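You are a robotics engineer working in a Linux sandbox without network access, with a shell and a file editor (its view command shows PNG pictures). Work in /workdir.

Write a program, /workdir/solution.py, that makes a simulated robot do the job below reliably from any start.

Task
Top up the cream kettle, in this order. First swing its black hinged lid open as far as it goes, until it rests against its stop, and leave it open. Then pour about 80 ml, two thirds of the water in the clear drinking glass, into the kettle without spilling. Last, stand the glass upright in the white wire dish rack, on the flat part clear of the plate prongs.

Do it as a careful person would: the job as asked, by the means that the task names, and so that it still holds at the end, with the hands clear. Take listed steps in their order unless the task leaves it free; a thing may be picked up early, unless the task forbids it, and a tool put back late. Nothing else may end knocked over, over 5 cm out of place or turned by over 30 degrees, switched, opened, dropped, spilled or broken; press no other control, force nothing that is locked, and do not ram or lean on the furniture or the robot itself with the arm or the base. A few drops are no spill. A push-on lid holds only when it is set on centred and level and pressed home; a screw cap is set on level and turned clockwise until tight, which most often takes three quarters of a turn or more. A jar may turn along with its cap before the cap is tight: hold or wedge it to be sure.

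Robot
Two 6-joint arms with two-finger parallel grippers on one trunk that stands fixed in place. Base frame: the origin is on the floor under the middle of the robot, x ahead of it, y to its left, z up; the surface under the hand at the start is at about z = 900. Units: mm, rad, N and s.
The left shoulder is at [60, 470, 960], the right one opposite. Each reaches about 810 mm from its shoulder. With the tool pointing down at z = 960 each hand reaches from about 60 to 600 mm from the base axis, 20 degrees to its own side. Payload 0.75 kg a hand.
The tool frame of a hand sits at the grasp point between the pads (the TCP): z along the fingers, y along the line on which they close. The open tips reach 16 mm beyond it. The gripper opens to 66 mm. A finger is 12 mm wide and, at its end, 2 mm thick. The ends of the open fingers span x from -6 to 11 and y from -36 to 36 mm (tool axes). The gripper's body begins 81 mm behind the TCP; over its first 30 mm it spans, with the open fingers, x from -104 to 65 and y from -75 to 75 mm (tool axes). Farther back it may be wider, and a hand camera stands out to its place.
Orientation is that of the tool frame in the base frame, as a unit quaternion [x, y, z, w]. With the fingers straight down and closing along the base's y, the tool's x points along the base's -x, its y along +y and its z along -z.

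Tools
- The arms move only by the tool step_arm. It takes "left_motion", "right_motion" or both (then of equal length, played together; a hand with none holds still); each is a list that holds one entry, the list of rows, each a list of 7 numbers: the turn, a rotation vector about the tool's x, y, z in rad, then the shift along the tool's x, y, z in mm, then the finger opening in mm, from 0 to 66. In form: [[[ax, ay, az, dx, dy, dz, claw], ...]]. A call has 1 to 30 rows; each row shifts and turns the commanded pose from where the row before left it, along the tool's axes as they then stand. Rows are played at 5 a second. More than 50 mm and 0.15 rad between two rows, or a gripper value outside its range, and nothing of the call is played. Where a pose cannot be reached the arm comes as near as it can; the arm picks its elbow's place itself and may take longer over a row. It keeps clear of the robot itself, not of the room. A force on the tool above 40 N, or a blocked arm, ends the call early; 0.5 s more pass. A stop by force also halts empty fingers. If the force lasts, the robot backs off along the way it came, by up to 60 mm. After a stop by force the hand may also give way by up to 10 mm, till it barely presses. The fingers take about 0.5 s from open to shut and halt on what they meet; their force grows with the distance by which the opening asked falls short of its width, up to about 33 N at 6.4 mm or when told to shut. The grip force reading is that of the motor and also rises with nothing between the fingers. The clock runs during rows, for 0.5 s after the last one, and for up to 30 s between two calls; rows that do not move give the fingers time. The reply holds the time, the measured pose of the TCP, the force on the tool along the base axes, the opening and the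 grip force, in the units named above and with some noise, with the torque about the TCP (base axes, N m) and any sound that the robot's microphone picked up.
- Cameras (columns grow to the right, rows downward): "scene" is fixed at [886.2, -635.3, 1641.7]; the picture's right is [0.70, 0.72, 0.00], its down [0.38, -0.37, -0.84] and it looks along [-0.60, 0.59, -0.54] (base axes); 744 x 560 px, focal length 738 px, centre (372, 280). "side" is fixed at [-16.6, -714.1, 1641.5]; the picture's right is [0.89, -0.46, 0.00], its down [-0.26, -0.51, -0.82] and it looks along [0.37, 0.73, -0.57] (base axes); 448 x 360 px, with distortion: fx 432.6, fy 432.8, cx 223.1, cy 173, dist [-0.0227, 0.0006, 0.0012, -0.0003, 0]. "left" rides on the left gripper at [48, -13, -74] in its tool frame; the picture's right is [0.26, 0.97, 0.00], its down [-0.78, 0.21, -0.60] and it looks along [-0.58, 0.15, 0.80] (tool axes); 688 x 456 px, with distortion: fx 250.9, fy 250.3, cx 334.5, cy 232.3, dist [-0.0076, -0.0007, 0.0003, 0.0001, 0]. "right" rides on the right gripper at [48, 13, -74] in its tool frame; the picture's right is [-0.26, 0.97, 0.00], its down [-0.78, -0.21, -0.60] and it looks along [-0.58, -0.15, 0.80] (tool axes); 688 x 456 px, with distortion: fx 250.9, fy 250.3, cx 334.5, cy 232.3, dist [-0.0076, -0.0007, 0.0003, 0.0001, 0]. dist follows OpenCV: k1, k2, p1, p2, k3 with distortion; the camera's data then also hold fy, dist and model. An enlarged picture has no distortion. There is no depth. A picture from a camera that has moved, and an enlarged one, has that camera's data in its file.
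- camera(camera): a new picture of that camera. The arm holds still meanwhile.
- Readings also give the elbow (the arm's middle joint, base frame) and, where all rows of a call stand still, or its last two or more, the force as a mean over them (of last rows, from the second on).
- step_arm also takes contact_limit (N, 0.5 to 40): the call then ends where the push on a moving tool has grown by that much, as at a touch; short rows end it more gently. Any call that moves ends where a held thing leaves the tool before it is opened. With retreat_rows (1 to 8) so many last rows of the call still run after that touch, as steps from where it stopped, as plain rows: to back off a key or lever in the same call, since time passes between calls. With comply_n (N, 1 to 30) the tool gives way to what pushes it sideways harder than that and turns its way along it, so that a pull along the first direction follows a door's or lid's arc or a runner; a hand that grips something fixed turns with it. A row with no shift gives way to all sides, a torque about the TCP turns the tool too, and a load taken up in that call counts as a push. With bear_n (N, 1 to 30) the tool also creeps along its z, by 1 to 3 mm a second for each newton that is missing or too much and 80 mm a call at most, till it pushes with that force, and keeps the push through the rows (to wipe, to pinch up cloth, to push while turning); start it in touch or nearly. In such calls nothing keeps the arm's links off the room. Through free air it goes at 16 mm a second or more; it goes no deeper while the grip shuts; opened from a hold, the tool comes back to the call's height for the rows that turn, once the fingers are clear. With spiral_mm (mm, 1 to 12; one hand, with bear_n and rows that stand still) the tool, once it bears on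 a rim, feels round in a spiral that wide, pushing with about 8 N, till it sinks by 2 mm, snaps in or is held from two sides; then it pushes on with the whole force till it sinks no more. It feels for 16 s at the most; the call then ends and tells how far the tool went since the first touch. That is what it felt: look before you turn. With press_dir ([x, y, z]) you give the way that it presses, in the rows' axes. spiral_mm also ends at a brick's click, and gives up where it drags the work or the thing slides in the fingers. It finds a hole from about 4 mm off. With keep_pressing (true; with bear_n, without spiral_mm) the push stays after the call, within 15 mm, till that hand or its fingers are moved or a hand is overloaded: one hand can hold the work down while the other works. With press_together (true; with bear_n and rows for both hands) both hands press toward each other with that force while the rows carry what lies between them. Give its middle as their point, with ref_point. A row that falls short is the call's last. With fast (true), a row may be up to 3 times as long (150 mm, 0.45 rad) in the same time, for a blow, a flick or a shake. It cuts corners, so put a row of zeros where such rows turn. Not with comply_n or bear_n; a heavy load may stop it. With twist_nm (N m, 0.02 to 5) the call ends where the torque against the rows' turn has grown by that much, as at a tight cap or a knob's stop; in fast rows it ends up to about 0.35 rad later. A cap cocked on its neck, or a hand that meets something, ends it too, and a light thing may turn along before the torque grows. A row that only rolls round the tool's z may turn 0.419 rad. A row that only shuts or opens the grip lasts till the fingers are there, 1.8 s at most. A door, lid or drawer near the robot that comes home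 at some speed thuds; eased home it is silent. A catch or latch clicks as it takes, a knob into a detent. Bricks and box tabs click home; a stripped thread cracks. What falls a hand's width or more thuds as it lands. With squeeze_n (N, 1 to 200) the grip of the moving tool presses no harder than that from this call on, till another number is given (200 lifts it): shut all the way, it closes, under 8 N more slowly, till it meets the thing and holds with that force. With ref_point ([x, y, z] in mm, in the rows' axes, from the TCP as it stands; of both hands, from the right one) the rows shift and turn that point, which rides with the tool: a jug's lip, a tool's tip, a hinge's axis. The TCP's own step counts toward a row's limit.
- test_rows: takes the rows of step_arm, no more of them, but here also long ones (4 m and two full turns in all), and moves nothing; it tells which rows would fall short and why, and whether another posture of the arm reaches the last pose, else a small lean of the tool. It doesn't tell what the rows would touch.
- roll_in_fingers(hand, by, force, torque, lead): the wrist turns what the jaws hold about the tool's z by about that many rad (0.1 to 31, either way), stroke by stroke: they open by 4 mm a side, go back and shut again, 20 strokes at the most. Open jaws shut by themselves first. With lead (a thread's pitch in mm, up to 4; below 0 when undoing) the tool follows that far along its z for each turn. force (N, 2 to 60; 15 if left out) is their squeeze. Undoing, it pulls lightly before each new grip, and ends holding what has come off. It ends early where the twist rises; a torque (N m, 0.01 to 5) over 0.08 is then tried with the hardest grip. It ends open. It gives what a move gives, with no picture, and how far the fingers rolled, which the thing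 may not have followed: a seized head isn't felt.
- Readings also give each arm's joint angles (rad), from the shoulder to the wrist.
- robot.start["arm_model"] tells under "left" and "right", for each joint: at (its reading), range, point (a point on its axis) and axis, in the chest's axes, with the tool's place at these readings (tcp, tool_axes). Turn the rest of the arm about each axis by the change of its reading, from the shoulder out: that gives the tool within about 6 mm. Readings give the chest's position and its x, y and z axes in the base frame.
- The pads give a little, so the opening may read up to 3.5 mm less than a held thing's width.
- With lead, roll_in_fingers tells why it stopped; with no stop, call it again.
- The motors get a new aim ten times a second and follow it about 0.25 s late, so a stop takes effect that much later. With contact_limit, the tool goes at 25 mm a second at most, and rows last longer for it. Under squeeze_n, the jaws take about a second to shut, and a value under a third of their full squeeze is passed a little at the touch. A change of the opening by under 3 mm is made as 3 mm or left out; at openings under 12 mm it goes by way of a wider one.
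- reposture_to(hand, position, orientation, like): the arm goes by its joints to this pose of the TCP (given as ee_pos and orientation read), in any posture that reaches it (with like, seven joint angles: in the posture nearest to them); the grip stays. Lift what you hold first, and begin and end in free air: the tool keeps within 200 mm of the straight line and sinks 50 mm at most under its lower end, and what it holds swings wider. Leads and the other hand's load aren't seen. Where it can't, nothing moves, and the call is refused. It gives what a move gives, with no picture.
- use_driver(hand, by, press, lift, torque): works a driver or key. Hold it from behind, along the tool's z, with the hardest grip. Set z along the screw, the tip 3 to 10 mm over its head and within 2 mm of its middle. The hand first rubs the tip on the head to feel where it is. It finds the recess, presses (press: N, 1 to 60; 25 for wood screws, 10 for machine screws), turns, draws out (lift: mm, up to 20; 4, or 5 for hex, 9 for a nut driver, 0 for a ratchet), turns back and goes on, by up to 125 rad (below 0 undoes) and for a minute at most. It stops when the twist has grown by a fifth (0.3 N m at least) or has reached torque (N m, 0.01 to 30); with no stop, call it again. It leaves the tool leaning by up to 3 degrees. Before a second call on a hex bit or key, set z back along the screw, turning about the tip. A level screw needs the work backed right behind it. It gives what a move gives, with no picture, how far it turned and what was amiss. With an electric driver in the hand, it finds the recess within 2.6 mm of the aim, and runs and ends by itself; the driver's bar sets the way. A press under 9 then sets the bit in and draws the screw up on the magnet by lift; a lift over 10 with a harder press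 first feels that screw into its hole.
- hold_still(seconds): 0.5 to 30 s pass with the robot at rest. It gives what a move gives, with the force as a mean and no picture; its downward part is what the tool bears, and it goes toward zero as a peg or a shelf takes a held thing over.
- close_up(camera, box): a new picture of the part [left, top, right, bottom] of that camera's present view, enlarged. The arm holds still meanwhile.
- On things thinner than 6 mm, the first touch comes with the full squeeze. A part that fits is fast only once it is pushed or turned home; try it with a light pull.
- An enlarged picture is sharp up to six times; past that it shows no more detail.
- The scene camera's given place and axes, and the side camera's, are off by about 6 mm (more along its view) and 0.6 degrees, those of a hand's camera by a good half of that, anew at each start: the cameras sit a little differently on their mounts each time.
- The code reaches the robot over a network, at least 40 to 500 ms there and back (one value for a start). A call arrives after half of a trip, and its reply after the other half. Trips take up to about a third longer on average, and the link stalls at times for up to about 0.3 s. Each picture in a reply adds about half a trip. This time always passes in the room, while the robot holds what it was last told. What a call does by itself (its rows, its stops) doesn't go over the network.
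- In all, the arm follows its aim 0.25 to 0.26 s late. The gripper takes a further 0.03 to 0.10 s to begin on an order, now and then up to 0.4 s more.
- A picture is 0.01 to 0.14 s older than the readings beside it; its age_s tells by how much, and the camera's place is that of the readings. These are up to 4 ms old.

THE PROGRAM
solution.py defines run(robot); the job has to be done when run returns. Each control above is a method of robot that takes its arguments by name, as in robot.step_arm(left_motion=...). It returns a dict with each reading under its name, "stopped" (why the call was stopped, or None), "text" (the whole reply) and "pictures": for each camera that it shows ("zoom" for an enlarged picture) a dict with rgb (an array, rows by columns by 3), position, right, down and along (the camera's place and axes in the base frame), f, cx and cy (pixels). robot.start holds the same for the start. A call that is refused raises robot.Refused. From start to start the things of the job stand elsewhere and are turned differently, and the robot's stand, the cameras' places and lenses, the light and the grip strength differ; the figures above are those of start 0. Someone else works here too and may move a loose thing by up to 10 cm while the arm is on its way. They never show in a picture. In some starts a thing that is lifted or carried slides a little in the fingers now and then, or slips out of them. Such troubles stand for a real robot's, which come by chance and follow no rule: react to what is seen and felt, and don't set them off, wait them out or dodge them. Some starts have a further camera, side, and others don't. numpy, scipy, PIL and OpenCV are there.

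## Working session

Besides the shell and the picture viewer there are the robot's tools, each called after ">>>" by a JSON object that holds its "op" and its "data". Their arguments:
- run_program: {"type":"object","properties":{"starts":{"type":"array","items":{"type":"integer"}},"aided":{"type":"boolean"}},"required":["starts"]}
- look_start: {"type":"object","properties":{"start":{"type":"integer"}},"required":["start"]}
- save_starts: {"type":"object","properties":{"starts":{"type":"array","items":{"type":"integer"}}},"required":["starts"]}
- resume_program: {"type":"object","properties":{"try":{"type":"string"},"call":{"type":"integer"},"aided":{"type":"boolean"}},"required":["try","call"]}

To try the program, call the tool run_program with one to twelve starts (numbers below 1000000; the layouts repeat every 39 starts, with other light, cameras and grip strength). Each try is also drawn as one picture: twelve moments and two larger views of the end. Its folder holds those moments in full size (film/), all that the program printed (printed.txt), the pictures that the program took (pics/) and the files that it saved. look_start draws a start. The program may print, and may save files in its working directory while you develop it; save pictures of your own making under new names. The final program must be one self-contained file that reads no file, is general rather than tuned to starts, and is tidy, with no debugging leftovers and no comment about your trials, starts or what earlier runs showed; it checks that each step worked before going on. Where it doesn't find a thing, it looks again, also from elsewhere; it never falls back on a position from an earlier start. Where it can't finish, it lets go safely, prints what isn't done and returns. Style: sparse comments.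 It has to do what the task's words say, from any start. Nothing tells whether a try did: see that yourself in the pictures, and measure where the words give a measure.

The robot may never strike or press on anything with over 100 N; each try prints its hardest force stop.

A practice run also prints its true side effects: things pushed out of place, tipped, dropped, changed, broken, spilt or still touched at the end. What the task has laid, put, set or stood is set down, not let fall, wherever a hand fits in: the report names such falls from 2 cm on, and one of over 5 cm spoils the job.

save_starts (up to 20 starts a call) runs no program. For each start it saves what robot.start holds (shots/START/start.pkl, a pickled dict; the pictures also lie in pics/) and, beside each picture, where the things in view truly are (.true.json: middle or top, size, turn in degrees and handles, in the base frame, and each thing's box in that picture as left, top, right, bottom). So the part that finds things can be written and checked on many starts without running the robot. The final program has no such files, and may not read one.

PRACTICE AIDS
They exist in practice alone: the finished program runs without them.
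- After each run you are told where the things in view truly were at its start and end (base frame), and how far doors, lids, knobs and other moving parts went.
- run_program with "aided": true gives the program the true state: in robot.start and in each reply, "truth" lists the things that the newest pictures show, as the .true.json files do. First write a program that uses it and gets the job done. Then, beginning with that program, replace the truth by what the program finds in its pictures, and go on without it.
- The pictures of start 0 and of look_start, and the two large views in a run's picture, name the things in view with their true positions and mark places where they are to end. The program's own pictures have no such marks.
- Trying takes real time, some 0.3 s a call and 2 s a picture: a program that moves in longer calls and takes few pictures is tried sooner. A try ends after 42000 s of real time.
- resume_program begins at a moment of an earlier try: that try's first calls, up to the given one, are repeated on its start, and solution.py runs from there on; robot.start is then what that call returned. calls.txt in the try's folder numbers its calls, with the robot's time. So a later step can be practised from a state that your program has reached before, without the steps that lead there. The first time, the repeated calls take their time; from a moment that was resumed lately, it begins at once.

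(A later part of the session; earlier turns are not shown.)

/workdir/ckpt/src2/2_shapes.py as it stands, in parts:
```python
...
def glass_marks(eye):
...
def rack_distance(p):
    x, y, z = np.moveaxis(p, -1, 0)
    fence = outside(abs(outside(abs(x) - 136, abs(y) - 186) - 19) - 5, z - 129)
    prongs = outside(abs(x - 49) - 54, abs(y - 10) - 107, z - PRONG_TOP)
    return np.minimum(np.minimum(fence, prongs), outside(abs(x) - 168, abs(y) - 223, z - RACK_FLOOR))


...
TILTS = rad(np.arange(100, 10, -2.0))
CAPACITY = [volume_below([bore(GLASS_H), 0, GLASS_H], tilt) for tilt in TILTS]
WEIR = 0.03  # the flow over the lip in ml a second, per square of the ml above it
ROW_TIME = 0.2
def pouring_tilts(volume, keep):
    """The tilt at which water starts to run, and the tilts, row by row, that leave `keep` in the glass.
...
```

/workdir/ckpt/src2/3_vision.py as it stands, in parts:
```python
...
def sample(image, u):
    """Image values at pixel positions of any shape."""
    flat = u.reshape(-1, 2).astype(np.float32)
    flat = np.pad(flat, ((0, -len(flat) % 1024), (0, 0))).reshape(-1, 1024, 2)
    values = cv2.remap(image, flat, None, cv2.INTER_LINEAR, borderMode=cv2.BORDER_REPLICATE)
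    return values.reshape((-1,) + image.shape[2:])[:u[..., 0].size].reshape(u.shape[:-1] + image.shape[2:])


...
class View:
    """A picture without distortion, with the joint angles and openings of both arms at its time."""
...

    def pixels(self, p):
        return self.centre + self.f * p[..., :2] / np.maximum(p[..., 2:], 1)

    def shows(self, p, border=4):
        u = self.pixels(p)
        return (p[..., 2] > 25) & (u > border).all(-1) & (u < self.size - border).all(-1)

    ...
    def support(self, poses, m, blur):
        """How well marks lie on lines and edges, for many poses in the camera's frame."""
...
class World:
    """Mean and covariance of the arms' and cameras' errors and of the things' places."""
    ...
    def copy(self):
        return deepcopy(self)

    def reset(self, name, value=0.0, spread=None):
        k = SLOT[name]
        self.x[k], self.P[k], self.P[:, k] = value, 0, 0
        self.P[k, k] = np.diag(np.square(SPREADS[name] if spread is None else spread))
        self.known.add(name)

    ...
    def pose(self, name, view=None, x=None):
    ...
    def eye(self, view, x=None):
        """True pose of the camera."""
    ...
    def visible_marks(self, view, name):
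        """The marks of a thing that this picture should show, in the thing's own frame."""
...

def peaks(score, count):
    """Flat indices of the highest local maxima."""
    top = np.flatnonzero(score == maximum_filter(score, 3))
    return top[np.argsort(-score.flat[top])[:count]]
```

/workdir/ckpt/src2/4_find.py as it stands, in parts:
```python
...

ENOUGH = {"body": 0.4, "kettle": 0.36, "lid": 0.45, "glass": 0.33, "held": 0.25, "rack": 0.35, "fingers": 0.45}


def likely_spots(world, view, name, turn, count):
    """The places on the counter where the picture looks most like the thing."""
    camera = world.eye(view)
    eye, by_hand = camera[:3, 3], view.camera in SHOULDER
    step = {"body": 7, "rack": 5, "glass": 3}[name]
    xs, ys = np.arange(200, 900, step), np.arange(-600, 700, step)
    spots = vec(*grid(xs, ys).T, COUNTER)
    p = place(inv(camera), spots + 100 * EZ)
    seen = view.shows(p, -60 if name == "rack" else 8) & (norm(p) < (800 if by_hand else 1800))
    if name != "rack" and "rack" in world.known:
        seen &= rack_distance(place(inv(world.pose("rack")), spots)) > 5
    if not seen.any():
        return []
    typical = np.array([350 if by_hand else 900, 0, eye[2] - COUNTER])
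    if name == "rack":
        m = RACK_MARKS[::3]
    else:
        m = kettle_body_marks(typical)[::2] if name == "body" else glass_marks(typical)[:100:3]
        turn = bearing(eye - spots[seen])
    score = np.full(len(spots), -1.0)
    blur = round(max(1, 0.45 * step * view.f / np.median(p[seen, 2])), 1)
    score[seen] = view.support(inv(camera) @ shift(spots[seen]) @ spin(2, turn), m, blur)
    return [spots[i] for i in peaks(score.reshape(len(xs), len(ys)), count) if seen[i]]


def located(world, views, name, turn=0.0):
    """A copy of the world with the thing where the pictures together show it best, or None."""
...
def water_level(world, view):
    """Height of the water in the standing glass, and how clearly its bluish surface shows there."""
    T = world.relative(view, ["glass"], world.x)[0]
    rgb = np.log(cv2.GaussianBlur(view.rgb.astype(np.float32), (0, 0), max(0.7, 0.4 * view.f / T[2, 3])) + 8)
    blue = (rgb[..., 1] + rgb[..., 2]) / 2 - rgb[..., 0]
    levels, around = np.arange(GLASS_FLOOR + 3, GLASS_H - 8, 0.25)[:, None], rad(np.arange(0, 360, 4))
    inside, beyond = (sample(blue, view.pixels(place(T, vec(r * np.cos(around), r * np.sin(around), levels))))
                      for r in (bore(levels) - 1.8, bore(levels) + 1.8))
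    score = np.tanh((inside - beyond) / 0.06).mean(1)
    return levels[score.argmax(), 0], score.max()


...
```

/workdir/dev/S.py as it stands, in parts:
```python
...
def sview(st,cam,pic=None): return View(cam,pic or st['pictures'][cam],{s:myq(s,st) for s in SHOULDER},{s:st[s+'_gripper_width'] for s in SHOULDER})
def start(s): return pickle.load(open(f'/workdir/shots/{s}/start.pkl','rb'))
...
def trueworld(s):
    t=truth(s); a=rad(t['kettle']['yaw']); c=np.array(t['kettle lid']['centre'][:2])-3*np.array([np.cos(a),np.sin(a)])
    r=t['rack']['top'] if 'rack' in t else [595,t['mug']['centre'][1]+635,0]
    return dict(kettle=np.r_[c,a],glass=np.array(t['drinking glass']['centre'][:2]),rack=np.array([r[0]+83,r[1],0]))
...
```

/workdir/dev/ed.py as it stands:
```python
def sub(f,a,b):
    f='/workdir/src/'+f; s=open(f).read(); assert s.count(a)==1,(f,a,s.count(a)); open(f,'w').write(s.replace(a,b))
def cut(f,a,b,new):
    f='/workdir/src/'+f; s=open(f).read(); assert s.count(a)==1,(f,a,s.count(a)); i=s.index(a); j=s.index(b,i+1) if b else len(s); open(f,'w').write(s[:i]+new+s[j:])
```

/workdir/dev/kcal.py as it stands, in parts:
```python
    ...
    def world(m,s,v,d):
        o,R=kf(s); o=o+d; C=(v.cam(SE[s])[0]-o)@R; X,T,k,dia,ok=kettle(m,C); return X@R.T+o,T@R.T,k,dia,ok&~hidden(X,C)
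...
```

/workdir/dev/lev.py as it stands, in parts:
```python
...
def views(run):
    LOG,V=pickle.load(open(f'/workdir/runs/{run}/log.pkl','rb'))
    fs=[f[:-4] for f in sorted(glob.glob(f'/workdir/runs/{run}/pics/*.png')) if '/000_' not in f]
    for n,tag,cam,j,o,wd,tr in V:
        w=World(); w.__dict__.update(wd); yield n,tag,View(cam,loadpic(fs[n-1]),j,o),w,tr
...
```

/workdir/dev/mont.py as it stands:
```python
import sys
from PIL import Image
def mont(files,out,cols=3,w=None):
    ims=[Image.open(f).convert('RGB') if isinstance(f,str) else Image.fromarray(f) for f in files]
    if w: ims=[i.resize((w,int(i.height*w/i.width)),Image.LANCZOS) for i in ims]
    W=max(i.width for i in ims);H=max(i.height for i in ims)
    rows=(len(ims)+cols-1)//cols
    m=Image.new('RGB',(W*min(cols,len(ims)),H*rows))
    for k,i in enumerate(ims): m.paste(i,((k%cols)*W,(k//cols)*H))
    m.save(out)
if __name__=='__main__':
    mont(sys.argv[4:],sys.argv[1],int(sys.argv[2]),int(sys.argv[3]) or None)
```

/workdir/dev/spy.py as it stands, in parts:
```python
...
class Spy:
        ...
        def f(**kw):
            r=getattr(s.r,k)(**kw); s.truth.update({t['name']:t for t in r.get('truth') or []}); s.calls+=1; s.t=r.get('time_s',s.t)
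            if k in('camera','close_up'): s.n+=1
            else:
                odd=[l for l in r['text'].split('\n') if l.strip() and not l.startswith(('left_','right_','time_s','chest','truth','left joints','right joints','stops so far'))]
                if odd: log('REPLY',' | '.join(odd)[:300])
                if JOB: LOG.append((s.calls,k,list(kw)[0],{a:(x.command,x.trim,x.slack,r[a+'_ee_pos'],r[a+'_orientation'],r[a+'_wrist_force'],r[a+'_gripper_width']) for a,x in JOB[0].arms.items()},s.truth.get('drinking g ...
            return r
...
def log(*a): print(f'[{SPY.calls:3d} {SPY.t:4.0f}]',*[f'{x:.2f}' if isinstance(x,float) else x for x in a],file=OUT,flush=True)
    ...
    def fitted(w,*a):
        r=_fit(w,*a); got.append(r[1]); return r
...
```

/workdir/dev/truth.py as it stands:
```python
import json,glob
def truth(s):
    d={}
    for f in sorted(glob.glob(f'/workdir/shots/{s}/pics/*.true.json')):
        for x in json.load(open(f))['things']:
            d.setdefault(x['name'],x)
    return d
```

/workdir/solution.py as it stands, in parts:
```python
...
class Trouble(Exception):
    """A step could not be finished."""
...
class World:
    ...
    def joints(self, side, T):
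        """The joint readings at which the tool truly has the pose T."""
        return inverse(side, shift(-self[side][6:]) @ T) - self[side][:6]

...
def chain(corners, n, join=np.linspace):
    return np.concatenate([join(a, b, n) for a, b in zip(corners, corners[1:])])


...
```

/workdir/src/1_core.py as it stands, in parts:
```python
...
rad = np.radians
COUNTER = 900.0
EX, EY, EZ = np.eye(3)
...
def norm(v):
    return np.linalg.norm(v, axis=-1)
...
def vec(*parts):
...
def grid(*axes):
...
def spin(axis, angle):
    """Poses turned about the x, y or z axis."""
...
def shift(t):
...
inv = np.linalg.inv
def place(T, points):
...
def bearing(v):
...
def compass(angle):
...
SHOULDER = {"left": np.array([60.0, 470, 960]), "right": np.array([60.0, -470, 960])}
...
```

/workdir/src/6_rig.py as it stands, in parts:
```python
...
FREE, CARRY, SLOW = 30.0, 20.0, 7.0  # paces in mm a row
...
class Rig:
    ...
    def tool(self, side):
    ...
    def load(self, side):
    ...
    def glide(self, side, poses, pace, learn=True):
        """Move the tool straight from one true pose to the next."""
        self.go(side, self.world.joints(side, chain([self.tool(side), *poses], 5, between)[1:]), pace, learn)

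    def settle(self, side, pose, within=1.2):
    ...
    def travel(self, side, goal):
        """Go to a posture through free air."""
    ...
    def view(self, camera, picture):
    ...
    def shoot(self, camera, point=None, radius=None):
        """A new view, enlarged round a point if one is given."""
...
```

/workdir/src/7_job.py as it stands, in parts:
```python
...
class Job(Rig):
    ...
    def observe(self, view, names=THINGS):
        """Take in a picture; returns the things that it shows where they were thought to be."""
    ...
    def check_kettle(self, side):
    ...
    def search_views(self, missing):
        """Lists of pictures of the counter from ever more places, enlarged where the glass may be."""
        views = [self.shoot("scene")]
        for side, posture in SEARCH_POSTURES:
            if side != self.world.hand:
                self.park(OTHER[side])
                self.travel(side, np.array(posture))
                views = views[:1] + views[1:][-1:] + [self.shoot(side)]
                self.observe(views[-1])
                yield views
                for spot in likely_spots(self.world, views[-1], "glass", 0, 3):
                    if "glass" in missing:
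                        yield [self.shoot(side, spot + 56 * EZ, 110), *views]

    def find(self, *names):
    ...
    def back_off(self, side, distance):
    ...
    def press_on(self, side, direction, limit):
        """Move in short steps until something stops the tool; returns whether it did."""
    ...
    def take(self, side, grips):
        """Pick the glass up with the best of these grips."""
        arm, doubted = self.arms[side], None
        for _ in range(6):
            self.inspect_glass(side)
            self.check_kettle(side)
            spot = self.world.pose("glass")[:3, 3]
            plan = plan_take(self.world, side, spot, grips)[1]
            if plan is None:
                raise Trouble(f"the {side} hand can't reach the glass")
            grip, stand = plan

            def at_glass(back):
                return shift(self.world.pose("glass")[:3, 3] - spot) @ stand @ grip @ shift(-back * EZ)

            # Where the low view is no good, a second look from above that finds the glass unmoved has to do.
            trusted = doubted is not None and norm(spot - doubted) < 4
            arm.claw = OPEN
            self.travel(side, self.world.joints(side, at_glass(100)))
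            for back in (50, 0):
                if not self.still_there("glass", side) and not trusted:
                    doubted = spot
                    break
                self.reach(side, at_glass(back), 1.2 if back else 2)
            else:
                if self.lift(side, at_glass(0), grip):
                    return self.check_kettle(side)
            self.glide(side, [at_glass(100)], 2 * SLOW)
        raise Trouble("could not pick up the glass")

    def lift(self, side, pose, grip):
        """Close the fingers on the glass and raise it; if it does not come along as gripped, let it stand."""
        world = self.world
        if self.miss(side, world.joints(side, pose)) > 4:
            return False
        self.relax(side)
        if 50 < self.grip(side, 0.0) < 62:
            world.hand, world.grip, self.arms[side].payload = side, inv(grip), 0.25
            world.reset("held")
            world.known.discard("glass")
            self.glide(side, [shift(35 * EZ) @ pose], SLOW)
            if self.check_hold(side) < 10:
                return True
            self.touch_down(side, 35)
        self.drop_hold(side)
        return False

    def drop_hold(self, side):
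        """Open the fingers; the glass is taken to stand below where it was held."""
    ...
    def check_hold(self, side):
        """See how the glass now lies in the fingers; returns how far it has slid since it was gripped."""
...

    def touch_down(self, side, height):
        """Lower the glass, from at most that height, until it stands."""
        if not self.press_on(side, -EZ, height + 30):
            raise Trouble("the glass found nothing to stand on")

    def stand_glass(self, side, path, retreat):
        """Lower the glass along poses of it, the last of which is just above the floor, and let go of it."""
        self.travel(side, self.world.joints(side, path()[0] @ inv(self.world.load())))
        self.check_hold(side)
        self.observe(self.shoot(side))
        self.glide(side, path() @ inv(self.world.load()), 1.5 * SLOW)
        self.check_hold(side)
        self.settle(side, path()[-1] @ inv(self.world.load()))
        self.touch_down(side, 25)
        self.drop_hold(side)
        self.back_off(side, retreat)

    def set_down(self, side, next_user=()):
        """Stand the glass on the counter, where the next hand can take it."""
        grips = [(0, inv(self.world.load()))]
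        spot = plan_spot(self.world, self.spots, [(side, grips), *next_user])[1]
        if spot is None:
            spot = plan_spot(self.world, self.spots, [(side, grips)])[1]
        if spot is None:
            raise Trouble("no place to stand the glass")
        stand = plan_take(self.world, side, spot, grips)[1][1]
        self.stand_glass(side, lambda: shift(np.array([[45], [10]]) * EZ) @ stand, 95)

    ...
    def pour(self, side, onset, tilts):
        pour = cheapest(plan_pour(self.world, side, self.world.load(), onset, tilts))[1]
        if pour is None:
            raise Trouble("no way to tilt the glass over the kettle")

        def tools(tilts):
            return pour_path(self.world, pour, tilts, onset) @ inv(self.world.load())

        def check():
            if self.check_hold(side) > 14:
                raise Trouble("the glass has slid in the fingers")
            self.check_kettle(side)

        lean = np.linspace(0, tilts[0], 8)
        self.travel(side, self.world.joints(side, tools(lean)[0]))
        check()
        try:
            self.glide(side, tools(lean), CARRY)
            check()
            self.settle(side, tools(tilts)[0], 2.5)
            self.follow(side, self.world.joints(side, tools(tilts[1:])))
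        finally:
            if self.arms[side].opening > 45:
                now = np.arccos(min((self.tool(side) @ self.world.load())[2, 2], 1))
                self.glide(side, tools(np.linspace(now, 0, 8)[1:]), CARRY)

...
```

View /workdir/dev/v.png

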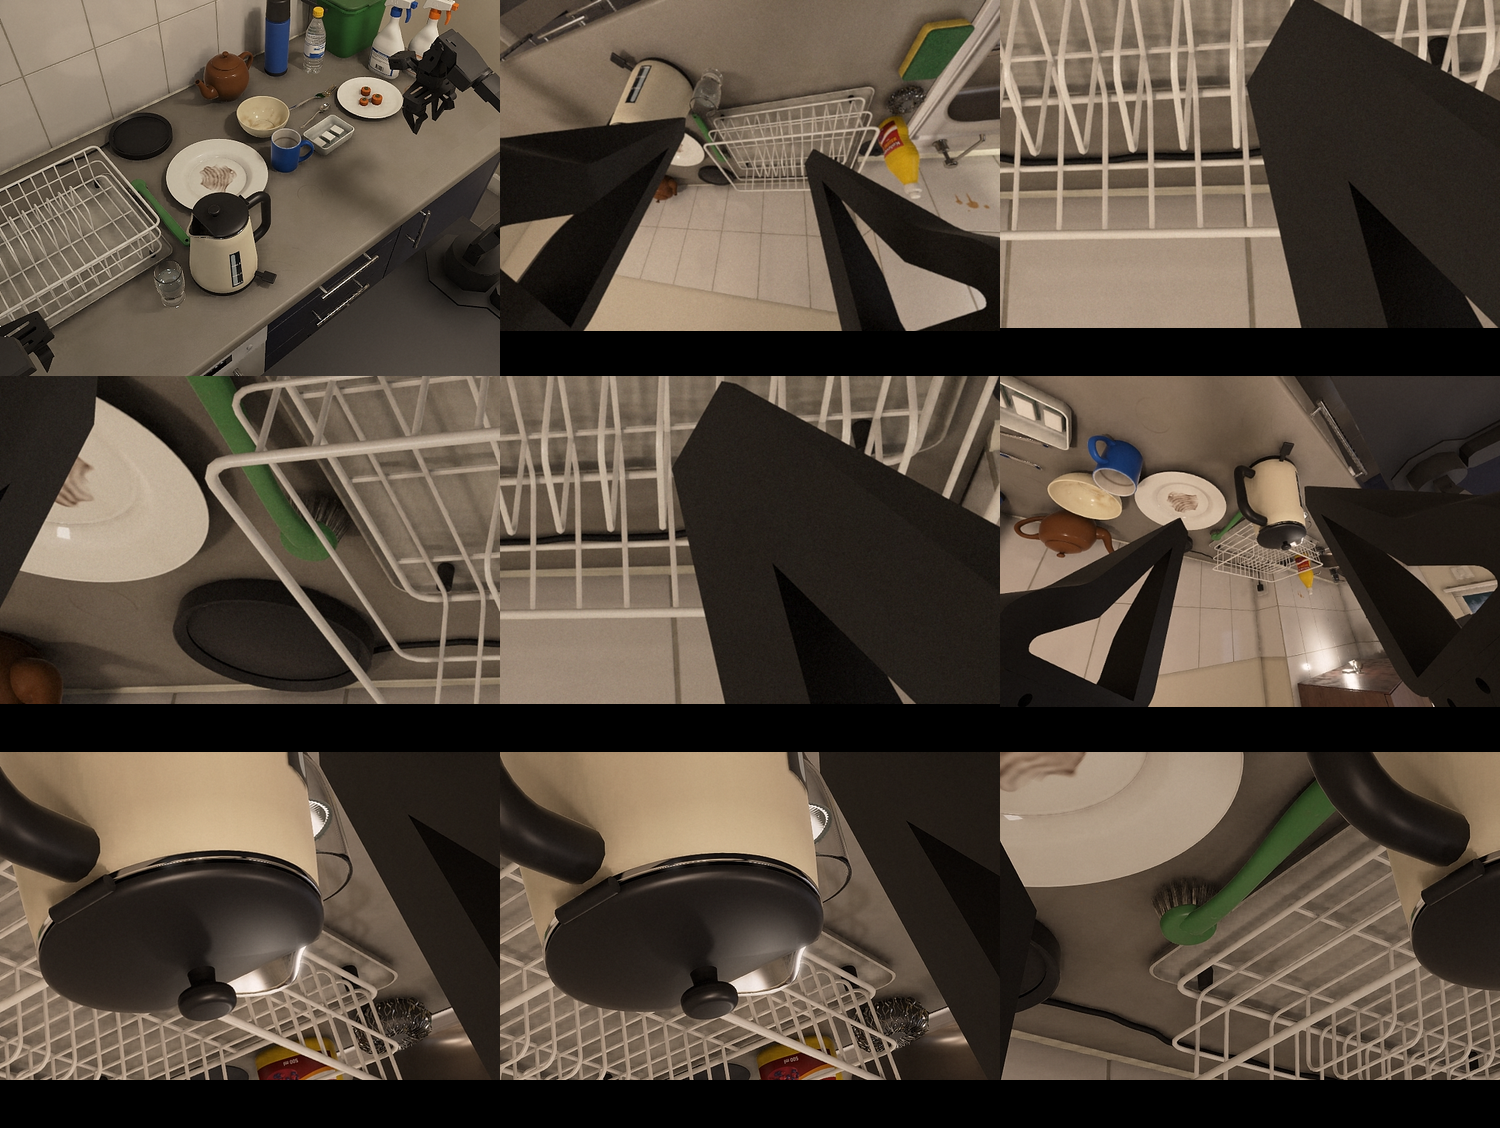

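```bash
cd /workdir/dev; cat > t2.py <<'E'
from S import *
from lev import views
import os
# test set: (label, world with rack+kettle fitted, view, true glass)
def build():
    D=[]
    for s in range(39):
        st=start(s); t=trueworld(s); w=World()
        for k in('rack','kettle'): w.reset(k,t[k],[1,1,.01])
        v=sview(st,'scene'); w,sh=w.fitted(v,['rack','body']); v.slopes={}
        D.append((f's{s}',w.__dict__,v.__dict__,t['glass']))
    for r in sorted(glob.glob('../runs/01[1237]_*')):
        r=r.split('/')[-1]; seen=0
        try: L=pickle.load(open(f'../runs/{r}/log.pkl','rb'))
        except Exception: continue
        if not isinstance(L,tuple) or not L[1] or len(L[1][0])!=7: continue
        for n,tag,v,w,tr in views(r):
            if tag in('search_views','find') and v.camera in SHOULDER and seen<5 and 'drinking glass' in tr and 'kettle' in tr:
                seen+=1; s=int(r.split('start')[1])
                if not {'rack','kettle'}<=w.known:
                    t=trueworld(s%39)
                    for k in('rack','kettle'): w.reset(k,t[k],[1,1,.01])
                w.known.discard('glass'); w,sh=w.fitted(v,['rack','body','fingers']); v.slopes={}
                D.append((f'{r}:{n}{v.camera[0]}',w.__dict__,v.__dict__,np.array(tr['drinking glass']['centre'][:2])))
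    pickle.dump(D,open('/tmp/glass.pkl','wb'))
def data():
    if not os.path.exists('/tmp/glass.pkl'): build()
    for l,wd,vd,g in pickle.load(open('/tmp/glass.pkl','rb')):
        w=World(); w.__dict__.update(wd); v=View.__new__(View); v.__dict__.update(vd); yield l,w,v,g
if __name__=='__main__':
  for l,w,v,g in data():
    c=likely_spots(w,v,'glass',0,30); rank=[i for i,p in enumerate(c) if norm(p[:2]-g)<20]
    t=w.copy(); t.reset('glass',g,[3,3]); n=len(t.visible_marks(v,'glass')); sh=t.fitted(v,['glass'])[1].get('glass',0)
    print(l,rank[:1],n,f'{sh:.2f}',end=' | ')
E
python t2.py
```

```text
s0 [0] 149 0.61 | s1 [15] 149 0.44 | s2 [0] 149 0.57 | s3 [0] 149 0.71 | s4 [0] 149 0.64 | s5 [0] 124 0.64 | s6 [0] 149 0.33 | s7 [0] 149 0.65 | s8 [0] 149 0.68 | s9 [0] 107 0.74 | s10 [1] 149 0.57 | s11 [0] 127 0.73 | s12 [0] 149 0.70 | s13 [0] 149 0.70 | s14 [0] 149 0.67 | s15 [0] 149 0.64 | s16 [0] 150 0.74 | s17 [0] 149 0.69 | s18 [] 149 0.50 | s19 [0] 149 0.51 | s20 [0] 149 0.63 | s21 [] 149 0.51 | s22 [1] 149 0.62 | s23 [0] 149 0.66 | s24 [0] 68 0.78 | s25 [1] 115 0.63 | s26 [0] 149 0.68 | s27 [0] 149 0.83 | s28 [0] 128 0.66 | s29 [0] 149 0.53 | s30 [0] 149 0.76 | s31 [0] 129 0.52 | s32 [0] 149 0.56 | s33 [1] 149 0.57 | s34 [0] 149 0.61 | s35 [14] 142 0.56 | s36 [0] 149 0.75 | s37 [2] 149 0.63 | s38 [0] 149 0.75 | 011_start0:2l [4] 149 0.44 | 012_start0:2l [4] 149 0.45 | 012_start13:2l [0] 149 0.47 | 012_start2:2l [1] 124 0.65 | 012_start9:2l [2] 149 0.45 | 013_start1:2l [] 149 0.34 | 013_start1:3r [] 19 0.59 | 013_start1:5l [] 149 0.35 | 013_start1:6r [] 35 0.58 | 013_start1:8l [] 149 0.37 | 013_start2:2l [2] 123 0.65 | 013_start3:2l [0] 149 0.48 | 013_start4:2l [0] 149 0.58 | 013_start5:2l [3] 149 0.51 | 013_start6:2l [] 66 0.86 | 017_start1:2l [] 149 0.33 | 017_start1:6r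 [] 18 0.63 | 017_start1:10l [] 149 0.28 | 017_start1:14l [] 111 0.47 | 017_start1:18r [16] 87 0.45 | 017_start13:2l [0] 149 0.45 | 017_start17:2l [4] 139 0.34 | 017_start23:2l [0] 149 0.51 | 017_start28:2l [0] 149 0.48 | 017_start3:2l [0] 149 0.50 | 017_start4:2l [0] 149 0.57 | 017_start6:2l [6] 81 0.73 | 
```

```bash
cd /workdir/dev; cat > t3.py <<'E'
from t2 import *
ims=[]
for l,w,v,g in data():
    if l in('s1','s6','s18','s21','s35','s37','017_start1:2l','017_start1:10l','017_start1:14l','017_start17:2l','017_start6:2l','012_start0:2l'):
        u=v.pixels(place(inv(w.eye(v)),np.array([[*g,956]])))[0]
        c=cv2.getRectSubPix(v.rgb,(120,120),tuple(map(float,u)))
        rgb=np.log(cv2.GaussianBlur(c.astype(np.float32),(0,0),1.2)+8); b=(rgb[...,1]+rgb[...,2])/2-rgb[...,0]
        b=np.clip(128+(b-np.median(b))*700,0,255).astype(np.uint8)
        ims.append(cv2.resize(np.hstack([(255*(c/255)**.7).astype(np.uint8),np.dstack([b]*3)]),None,fx=2,fy=2,interpolation=cv2.INTER_CUBIC))
mont(ims,'/workdir/dev/v.png',3)
E
python t3.py
```

```text
(no output)
```

View /workdir/dev/v.png

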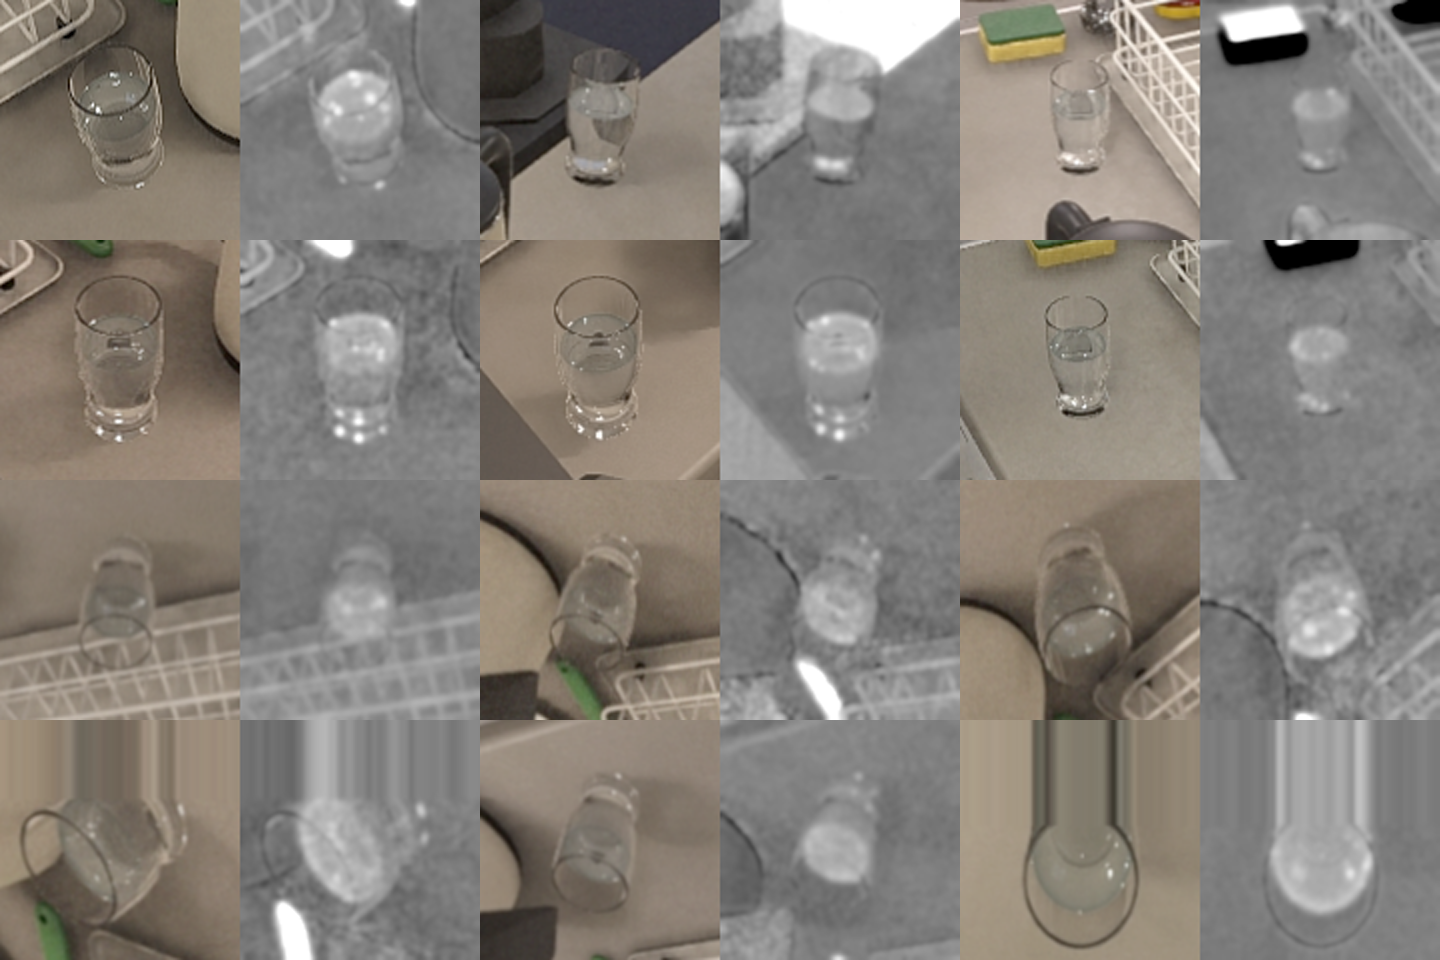

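```bash
cd /workdir/dev; python - <<'E'
from ed import *
sub('3_vision.py','''    def pixels(self, p):''','''    def blue(self, blur):
        """How bluish each pixel is, whatever its brightness."""
        rgb = np.log(cv2.GaussianBlur(self.rgb.astype(np.float32), (0, 0), max(0.7, blur)) + 8)
        return (rgb[..., 1] + rgb[..., 2]) / 2 - rgb[..., 0]

    def pixels(self, p):''')
sub('4_find.py','''    rgb = np.log(cv2.GaussianBlur(view.rgb.astype(np.float32), (0, 0), max(0.7, 0.4 * view.f / T[2, 3])) + 8)
    blue = (rgb[..., 1] + rgb[..., 2]) / 2 - rgb[..., 0]
''','''    blue = view.blue(0.4 * view.f / T[2, 3])
''')
sub('4_find.py','''def likely_spots(''','''def water_tint(view, p):
    """How much the picture at these points of the camera's frame is a faintly bluish patch of a glass's size."""
    blue = view.blue(3 * view.f / np.median(p[:, 2]))
    around = compass(rad(np.arange(0, 360, 30)))
    inside = np.median(sample(blue, view.pixels(p[:, None] + 12 * around)), 1)
    tint = inside[:, None] - sample(blue, view.pixels(p[:, None] + 46 * around))
    return (np.tanh(tint / 0.05) * (abs(tint) < 0.25)).mean(1)


def likely_spots(''')
sub('4_find.py','''    return [spots[i] for i in peaks(''','''    if name == "glass":
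        score[seen] += TINT * water_tint(view, place(inv(camera), spots[seen] + 50 * EZ))
    return [spots[i] for i in peaks(''')
sub('4_find.py','''        seen &= rack_distance(place(inv(world.pose("rack")), spots)) > 5
''','''        seen &= rack_distance(place(inv(world.pose("rack")), spots)) > 5
    if name != "rack":
        seen &= spots[:, 0] < WITHIN_REACH
''')
sub('4_find.py','''"fingers": 0.45}
''','''"fingers": 0.45}
WITHIN_REACH = 640
TINT = 0.5
''')
E
cat > t3.py <<'E'
from t2 import *
import S
D=list(data())
for S.TINT in (0,.3,.6,1.2):
  o=[]
  for l,w,v,g in D:
    c=likely_spots(w,v,'glass',0,30); rank=[i for i,p in enumerate(c) if norm(p[:2]-g)<20]; v.slopes={}
    if rank[:1]!=[0]: o.append(f'{l}{rank[:1]}')
  print(S.TINT,*o)
E
python t3.py
```

```text
0 s1[8] s10[1] s18[] s21[] s22[1] s25[1] s33[1] s35[11] s37[1] 011_start0:2l[2] 012_start0:2l[2] 012_start9:2l[1] 013_start1:2l[18] 013_start1:3r[] 013_start1:5l[] 013_start1:6r[] 013_start1:8l[] 013_start2:2l[1] 013_start5:2l[3] 013_start6:2l[12] 017_start1:2l[24] 017_start1:6r[] 017_start1:10l[22] 017_start1:14l[] 017_start1:18r[15] 017_start6:2l[1]
0.3 s5[1] s6[7] s18[] s21[6] s22[1] s24[1] s33[3] 013_start1:3r[] 013_start1:5l[3] 013_start1:6r[] 013_start1:8l[5] 013_start6:2l[2] 017_start1:2l[2] 017_start1:6r[] 017_start1:10l[2] 017_start1:14l[12] 017_start1:18r[15]
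0.6 s5[3] s6[] s11[4] s18[] s21[2] s22[4] s24[11] s25[12] s31[1] s33[13] s37[1] 013_start1:3r[] 013_start1:5l[1] 013_start1:6r[] 013_start1:8l[2] 013_start6:2l[6] 017_start1:2l[1] 017_start1:6r[] 017_start1:14l[17] 017_start1:18r[15] 017_start6:2l[1]
1.2 s1[2] s5[] s6[] s7[13] s11[] s18[] s21[8] s22[24] s24[] s25[] s31[] s33[] s34[8] s35[1] s37[19] s38[1] 013_start1:2l[1] 013_start1:3r[] 013_start1:5l[2] 013_start1:6r[] 013_start1:8l[1] 013_start6:2l[7] 017_start1:2l[4] 017_start1:6r[] 017_start1:10l[2] 017_start1:14l[20] 017_start1:18r[] 017_start23:2l[1] 017_start6:2l[3]
```

```bash
cd /workdir/dev; cat > t3.py <<'E'
from t2 import *
import S
S.TINT=.5; ims=[]
for l,w,v,g in data():
  if l in('s6','s18','s21','s33','s25','017_start1:14l'):
    c=likely_spots(w,v,'glass',0,6); im=(255*(v.rgb/255)**.7).astype(np.uint8); E=inv(w.eye(v))
    for i,p in enumerate(c):
        u=v.pixels(place(E,p[None]+50*EZ))[0].astype(int); cv2.putText(im,str(i),tuple(map(int,u)),0,.5,(255,0,0),2)
    u=v.pixels(place(E,np.array([[*g,950]])))[0].astype(int); cv2.circle(im,tuple(map(int,u)),3,(0,255,0),-1)
    ims.append(im)
mont(ims,'/workdir/dev/v.png',3,500)
E
python t3.py
```

```text
(no output)
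```

View /workdir/dev/v.png

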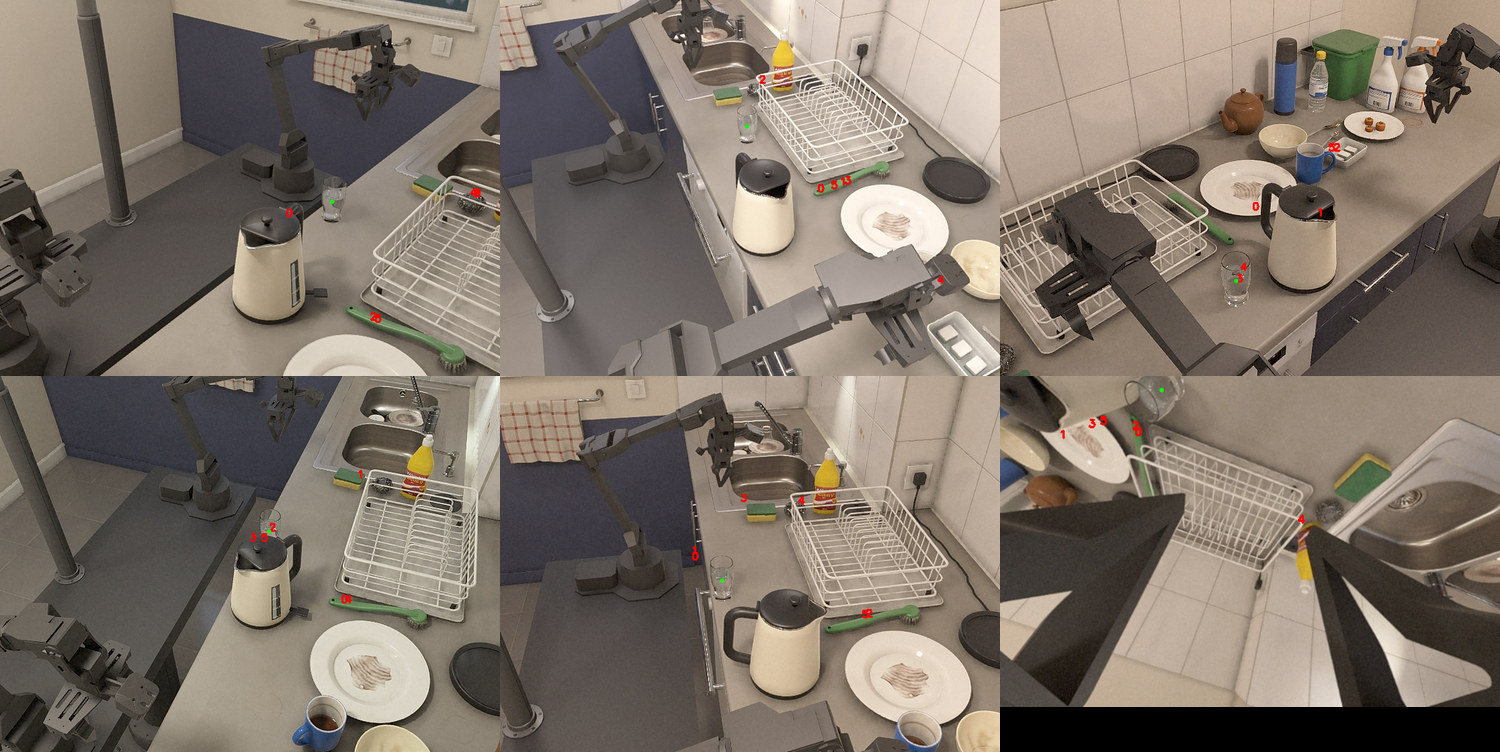

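```bash
cd /workdir/dev; cat > t3.py <<'E'
from t2 import *
import S
D=list(data())
def maps(world,view):
    camera=world.eye(view); eye=camera[:3,3]; by_hand=view.camera in SHOULDER; step=3
    xs, ys = np.arange(200, 640, step), np.arange(-600, 700, step)
    spots = vec(*grid(xs, ys).T, COUNTER); p = place(inv(camera), spots + 100 * EZ)
    seen = view.shows(p, 8) & (norm(p) < (800 if by_hand else 1800))
    seen &= rack_distance(place(inv(world.pose("rack")), spots)) > 5
    seen &= norm(spots[:,:2]-world['kettle'][:2])>95
    typical = np.array([350 if by_hand else 900, 0, eye[2] - COUNTER]); m=glass_marks(typical)[:100:3]
    blur = round(max(1, 0.45 * step * view.f / np.median(p[seen, 2])), 1)
    e=view.support(inv(camera) @ shift(spots[seen]) @ spin(2, bearing(eye - spots[seen])), m, blur)
    p=place(inv(camera), spots[seen] + 55 * EZ)
    rgb=np.log(cv2.GaussianBlur(view.rgb.astype(np.float32),(0,0),max(.7,3*view.f/np.median(p[:,2])))+8)
    around = compass(rad(np.arange(0, 360, 30)))
    ins=sample(rgb,view.pixels(p[:,None]+12*around)); out=sample(rgb,view.pixels(p[:,None]+46*around))
    view.slopes={}
    return xs,ys,spots,seen,e,(ins.mean(1)[:,None]-out).astype(np.float16),ins.std(1).astype(np.float16)
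M=[(l,g,maps(w,v)) for l,w,v,g in D]
pickle.dump(M,open('/tmp/maps.pkl','wb'))
E
python t3.py; cat > t4.py <<'E'
from S import *
M=pickle.load(open('/tmp/maps.pkl','rb'))
for l,g,(xs,ys,spots,seen,e,d,sd) in M[:39:3]+M[39::4]:
    i=norm(spots[seen,:2]-g).argmin(); print(l,round(float(e[norm(spots[seen,:2]-g)<10].max(initial=-1)),2),np.median(d[i].astype(float),0),sd[i].astype(float),end=' | ')
print()
def test(name,f):
    o=[]
    for l,g,(xs,ys,spots,seen,e,d,sd) in M:
        if l[-1]=='r': continue
        s=np.full(len(spots),-1.); s[seen]=f(e,d.astype(np.float32),sd.astype(np.float32)); s=s.reshape(len(xs),len(ys))
        top=np.flatnonzero(s==maximum_filter(s,21)); top=top[np.argsort(-s.flat[top])[:20]]
        r=[k for k,i in enumerate(top) if norm(spots[i,:2]-g)<25]
        if r[:1]!=[0]: o.append(f'{l}{r[:1]}')
    print(name,*o)
def tint(d,lim=.4):
    t=np.minimum(d[...,1],d[...,2])-d[...,0]
    return np.tanh(t/.05)*(abs(d).max(-1)<lim)*(abs(d[...,1]-d[...,2])<.12)
test('e',lambda e,d,sd:e)
test('t',lambda e,d,sd:tint(d).mean(1))
for k in (.3,.6,1): test(f'e+{k}t',lambda e,d,sd:e+k*tint(d).mean(1))
for k in (.3,.6,1): test(f'e+{k}t lim.25',lambda e,d,sd:e+k*tint(d,.25).mean(1))
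test('e*t',lambda e,d,sd:(np.clip(e,0,1)+.15)*tint(d).mean(1))
E
python t4.py
```

```text
s0 0.76 [-0.04 -0.    0.02] [0.07 0.05 0.04] | s3 0.98 [-0.18 -0.12 -0.1 ] [0.05 0.05 0.06] | s6 0.54 [0.16 0.19 0.23] [0.15 0.16 0.17] | s9 0.9 [0.14 0.19 0.16] [0.08 0.08 0.09] | s12 0.9 [-0.14 -0.09 -0.07] [0.08 0.08 0.08] | s15 0.65 [-0.01  0.02  0.04] [0.06 0.05 0.05] | s18 0.31 [-0.06 -0.04 -0.03] [0.09 0.08 0.08] | s21 0.35 [-0.08 -0.03  0.01] [0.07 0.08 0.09] | s24 0.68 [0.   0.03 0.05] [0.35 0.37 0.37] | s27 0.95 [-0.1  -0.07 -0.06] [0.09 0.08 0.09] | s30 0.84 [-0.04 -0.    0.01] [0.08 0.07 0.07] | s33 0.57 [0.02 0.04 0.04] [0.08 0.07 0.07] | s36 0.8 [0.   0.04 0.06] [0.07 0.06 0.05] | 011_start0:2l 0.49 [-0.16 -0.1  -0.07] [0.06 0.07 0.09] | 012_start9:2l 0.56 [-0.07 -0.    0.04] [0.08 0.08 0.09] | 013_start1:6r 0.31 [0.41 0.41 0.35] [0.05 0.05 0.04] | 013_start4:2l 0.75 [-0.15 -0.1  -0.07] [0.05 0.06 0.06] | 017_start1:6r 0.18 [0.38 0.37 0.31] [0.04 0.05 0.04] | 017_start13:2l 0.76 [-0.09 -0.05 -0.02] [0.04 0.04 0.05] | 017_start3:2l 0.61 [-0.1  -0.05 -0.03] [0.03 0.04 0.05] | 
e s1[5] s10[1] s18[] s21[] s22[1] s25[1] s33[1] s35[9] s37[1] 011_start0:2l[2] 012_start0:2l[2] 012_start9:2l[1] 013_start1:2l[12] 013_start1:5l[19] 013_start1:8l[] 013_start2:2l[1] 013_start5:2l[2] 013_start6:2l[8] 017_start1:2l[15] 017_start1:10l[12] 017_start1:14l[18] 017_start6:2l[1]
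t s0[] s5[] s6[] s8[] s11[] s13[] s15[] s16[] s17[] s18[] s19[] s21[] s22[] s24[] s25[] s29[1] s30[] s31[] s33[] s35[] s36[] s37[] s38[] 017_start3:2l[]
e+0.3t s18[5] s21[3] 013_start1:8l[5] 017_start1:2l[1] 017_start1:10l[1] 017_start1:14l[3]
e+0.6t s11[1] s18[] s31[2] 017_start1:14l[1]
e+1t s6[1] s11[2] s18[] s24[2] s31[8] 017_start1:14l[1]
e+0.3t lim.25 s18[8] s21[4] 013_start1:2l[2] 013_start1:5l[7] 013_start1:8l[] 017_start1:2l[3] 017_start1:10l[2] 017_start1:14l[11]
e+0.6t lim.25 s18[] s24[2] s31[2] 013_start1:5l[1] 013_start1:8l[4] 017_start1:14l[6]
e+1t lim.25 s11[1] s18[] s21[] s24[1] s31[5] 017_start1:14l[]
e*t s5[1] s6[] s11[] s18[] s24[1] s31[] 017_start1:14l[1]
```

```bash
cd /workdir/dev; python - <<'E'
from ed import *
cut('3_vision.py','    def blue(self','    def pixels','''    def colours(self, blur):
        """Logarithms of red, green and blue."""
        return np.log(cv2.GaussianBlur(self.rgb.astype(np.float32), (0, 0), max(0.7, blur)) + 8)

''')
sub('4_find.py','''    blue = view.blue(0.4 * view.f / T[2, 3])
''','''    blue = view.colours(0.4 * view.f / T[2, 3]) @ np.float32([-1, 0.5, 0.5])
''')
cut('4_find.py','def water_tint','def likely_spots','''def water_tint(view, p):
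    """How much the picture at these points of the camera's frame is a clear, faintly bluish patch of a glass's size."""
    colours, around = view.colours(3 * view.f / np.median(p[:, 2])), compass(rad(np.arange(0, 360, 30)))
    inside, beyond = (sample(colours, view.pixels(p[:, None] + r * around)) for r in (12, 46))
    change = inside.mean(1, keepdims=True) - beyond
    red, green, blue = np.moveaxis(change, -1, 0)
    clear = (abs(change).max(-1) < 0.4) & (abs(green - blue) < 0.12)
    return (np.tanh((np.minimum(green, blue) - red) / 0.05) * clear).mean(1)


''')
sub('4_find.py','TINT = 0.5\n','')
sub('4_find.py','''TINT * water_tint(view, place(inv(camera), spots[seen] + 50 * EZ))''','''0.45 * water_tint(view, place(inv(camera), spots[seen] + 55 * EZ))''')
sub('4_find.py','''    if name != "rack" and "rack" in world.known:
        seen &= rack_distance(place(inv(world.pose("rack")), spots)) > 5
    if name != "rack":
        seen &= spots[:, 0] < WITHIN_REACH
''','''    for other, distance in (("rack", rack_distance), ("kettle", kettle_distance)):
        if other in world.known:
            seen &= distance(place(inv(world.pose(other)), spots)) > 5
''')
sub('4_find.py','''np.arange(200, 900, step)''','''np.arange(200, 900 if name == "rack" else 640, step)''')
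sub('4_find.py','WITHIN_REACH = 640\n','')
sub('4_find.py','''peaks(score.reshape(len(xs), len(ys)), count) if''','''peaks(score.reshape(len(xs), len(ys)), count, 21 if name == "glass" else 3) if''')
sub('3_vision.py','''def peaks(score, count):''','''def peaks(score, count, size=3):''')
sub('3_vision.py','''maximum_filter(score, 3))''','''maximum_filter(score, size))''')
sub('7_job.py','''                for spot in likely_spots(self.world, views[-1], "glass", 0, 3):
                    if "glass" in missing:
                        yield [self.shoot(side, spot + 56 * EZ, 110), *views]
''','''                for view in views[-1], views[0]:
                    for spot in likely_spots(self.world, view, "glass", 0, 2) if missing == ["glass"] else []:
                        yield [self.shoot(camera, spot + 56 * EZ, 110) for camera in (side, "scene")]
''')
E
cat > t3.py <<'E'
from t2 import *
for l,w,v,g in data():
    r=located(w,[v],'glass'); v.slopes={}
    if r is None or norm(r['glass']-g)>20: print(l,None if r is None else r['glass'].round(),end=' | ')
E
python t3.py
```

```text
s1 None | s6 None | 011_start0:2l None | 012_start0:2l None | 012_start9:2l None | 013_start1:2l None | 013_start1:3r None | 013_start1:5l None | 013_start1:6r None | 013_start1:8l None | 017_start1:2l None | 017_start1:6r None | 017_start1:10l None | 017_start1:18r None | 017_start17:2l None | 
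```

```bash
cd /workdir/dev; grep -h "Poured" ../runs/017_*/printed.txt; grep -h "water ->" ../runs/017_*/log.txt | cut -c1-40 | paste -sd' '; python - <<'E'
import S
from S import *
for S.WEIR in (.03,.034,.038,.045,.06):
    o,t=pouring_tilts(120,40); print(S.WEIR,np.degrees(o),np.degrees(t.max()),len(t),np.interp(-t.max(),-TILTS,CAPACITY))
E
```

```text
Poured 82 of 121 ml.
Poured 84 of 119 ml.
Poured 82 of 121 ml.
Poured 87 of 120 ml.
Poured 83 of 119 ml.
Poured 84 of 118 ml.
[ 74  163] water -> 120.79 cpu 1 K [2. 2 [171  336] water -> 38.88 cpu 1 K [ 1. - [143  303] water -> 118.68 cpu 1 K [-2.  [248  511] water -> 34.42 cpu 1 K [-4. - [ 65  147] water -> 120.79 cpu 1 K [ 0.  [127  276] water -> 38.66 cpu 1 K [-1. - [119  247] water -> 120.49 cpu 1 K [-1.  [182  370] water -> 33.00 cpu 1 K [ 1. - [ 77  153] water -> 119.28 cpu 0 K [2. 0 [147  300] water -> 36.27 cpu 1 K [ 1. - [ 72  141] water -> 117.77 cpu 1 K [-0.  [137  268] water -> 33.40 cpu 1 K [-0. -
0.03 54.79607521215569 81.2960752121554 20 15.565565706375228
0.034 54.79607521215569 80.54607521215539 20 17.975679015877574
0.038 54.79607521215569 80.0460752121554 20 19.582421222212442
0.045 54.79607521215569 79.29607521215542 20 22.242706572458257
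0.06 54.79607521215569 78.29607521215543 19 25.811586966436707
```

```bash
cd /workdir/dev; python - <<'E'
from ed import *
sub('2_shapes.py','WEIR = 0.03 ','WEIR = 0.04 ')
cut('7_job.py','    def stand_glass','    def set_down','''    def stand_glass(self, side, path, retreat):
        """Lower the glass along poses of it, the last of which is just above the floor, and let go of it."""
        def tools():
            return path() @ inv(self.world.load())

        self.travel(side, self.world.joints(side, tools()[0]))
        self.check_hold(side)
        self.observe(self.shoot(side))
        try:
            self.glide(side, tools(), 1.5 * SLOW)
            self.check_hold(side)
            self.settle(side, tools()[-1])
            if not self.press_on(side, -EZ, 55):
                raise Trouble("the glass found nothing to stand on")
        except Trouble:
            if self.arms[side].opening > 45:
                self.glide(side, tools()[tools()[:, 2, 3] > self.tool(side)[2, 3]][::-1], SLOW)
            raise
        self.drop_hold(side)
        self.back_off(side, retreat)

''')
cut('7_job.py','    def touch_down','    def stand_glass','')
sub('7_job.py','''            self.touch_down(side, 35)
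''','''            self.press_on(side, -EZ, 65)
''')
sub('7_job.py','''                if self.lift(side, at_glass(0), grip):
                    return self.check_kettle(side)
''','''                if self.lift(side, at_glass(0), grip):
                    self.check_kettle(side)
                    return
''')
sub('6_rig.py','chain([self.tool(side), *poses], 5, between)[1:]','chain([self.tool(side), self.tool(side), *poses], 5, between)[4:]')
E
sed -i 's/chain(\[self.tool(side), self.tool(side), \*poses\], 5, between)\[4:\]/chain([self.tool(side), *poses], 5, between)[1:]/' ../src/6_rig.py
python - <<'E'
from ed import *
sub('7_job.py','''            if self.arms[side].opening > 45:
                self.glide(side, tools()[tools()[:, 2, 3] > self.tool(side)[2, 3]][::-1], SLOW)
''','''            above = tools()[tools()[:, 2, 3] > self.tool(side)[2, 3]]
            if len(above) and self.arms[side].opening > 45:
                self.glide(side, above[::-1], SLOW)
''')
E
python dry.py 28; cd ..; cat src/*.py dev/spy.py > solution.py
```

```text
28 ok lid:l l(15,62) pour:l c19 d60 e30 l(48,93) pourT=30@58 pour=32@54 rack=38@43 looks4 rows931 room0.18 cpu16
```

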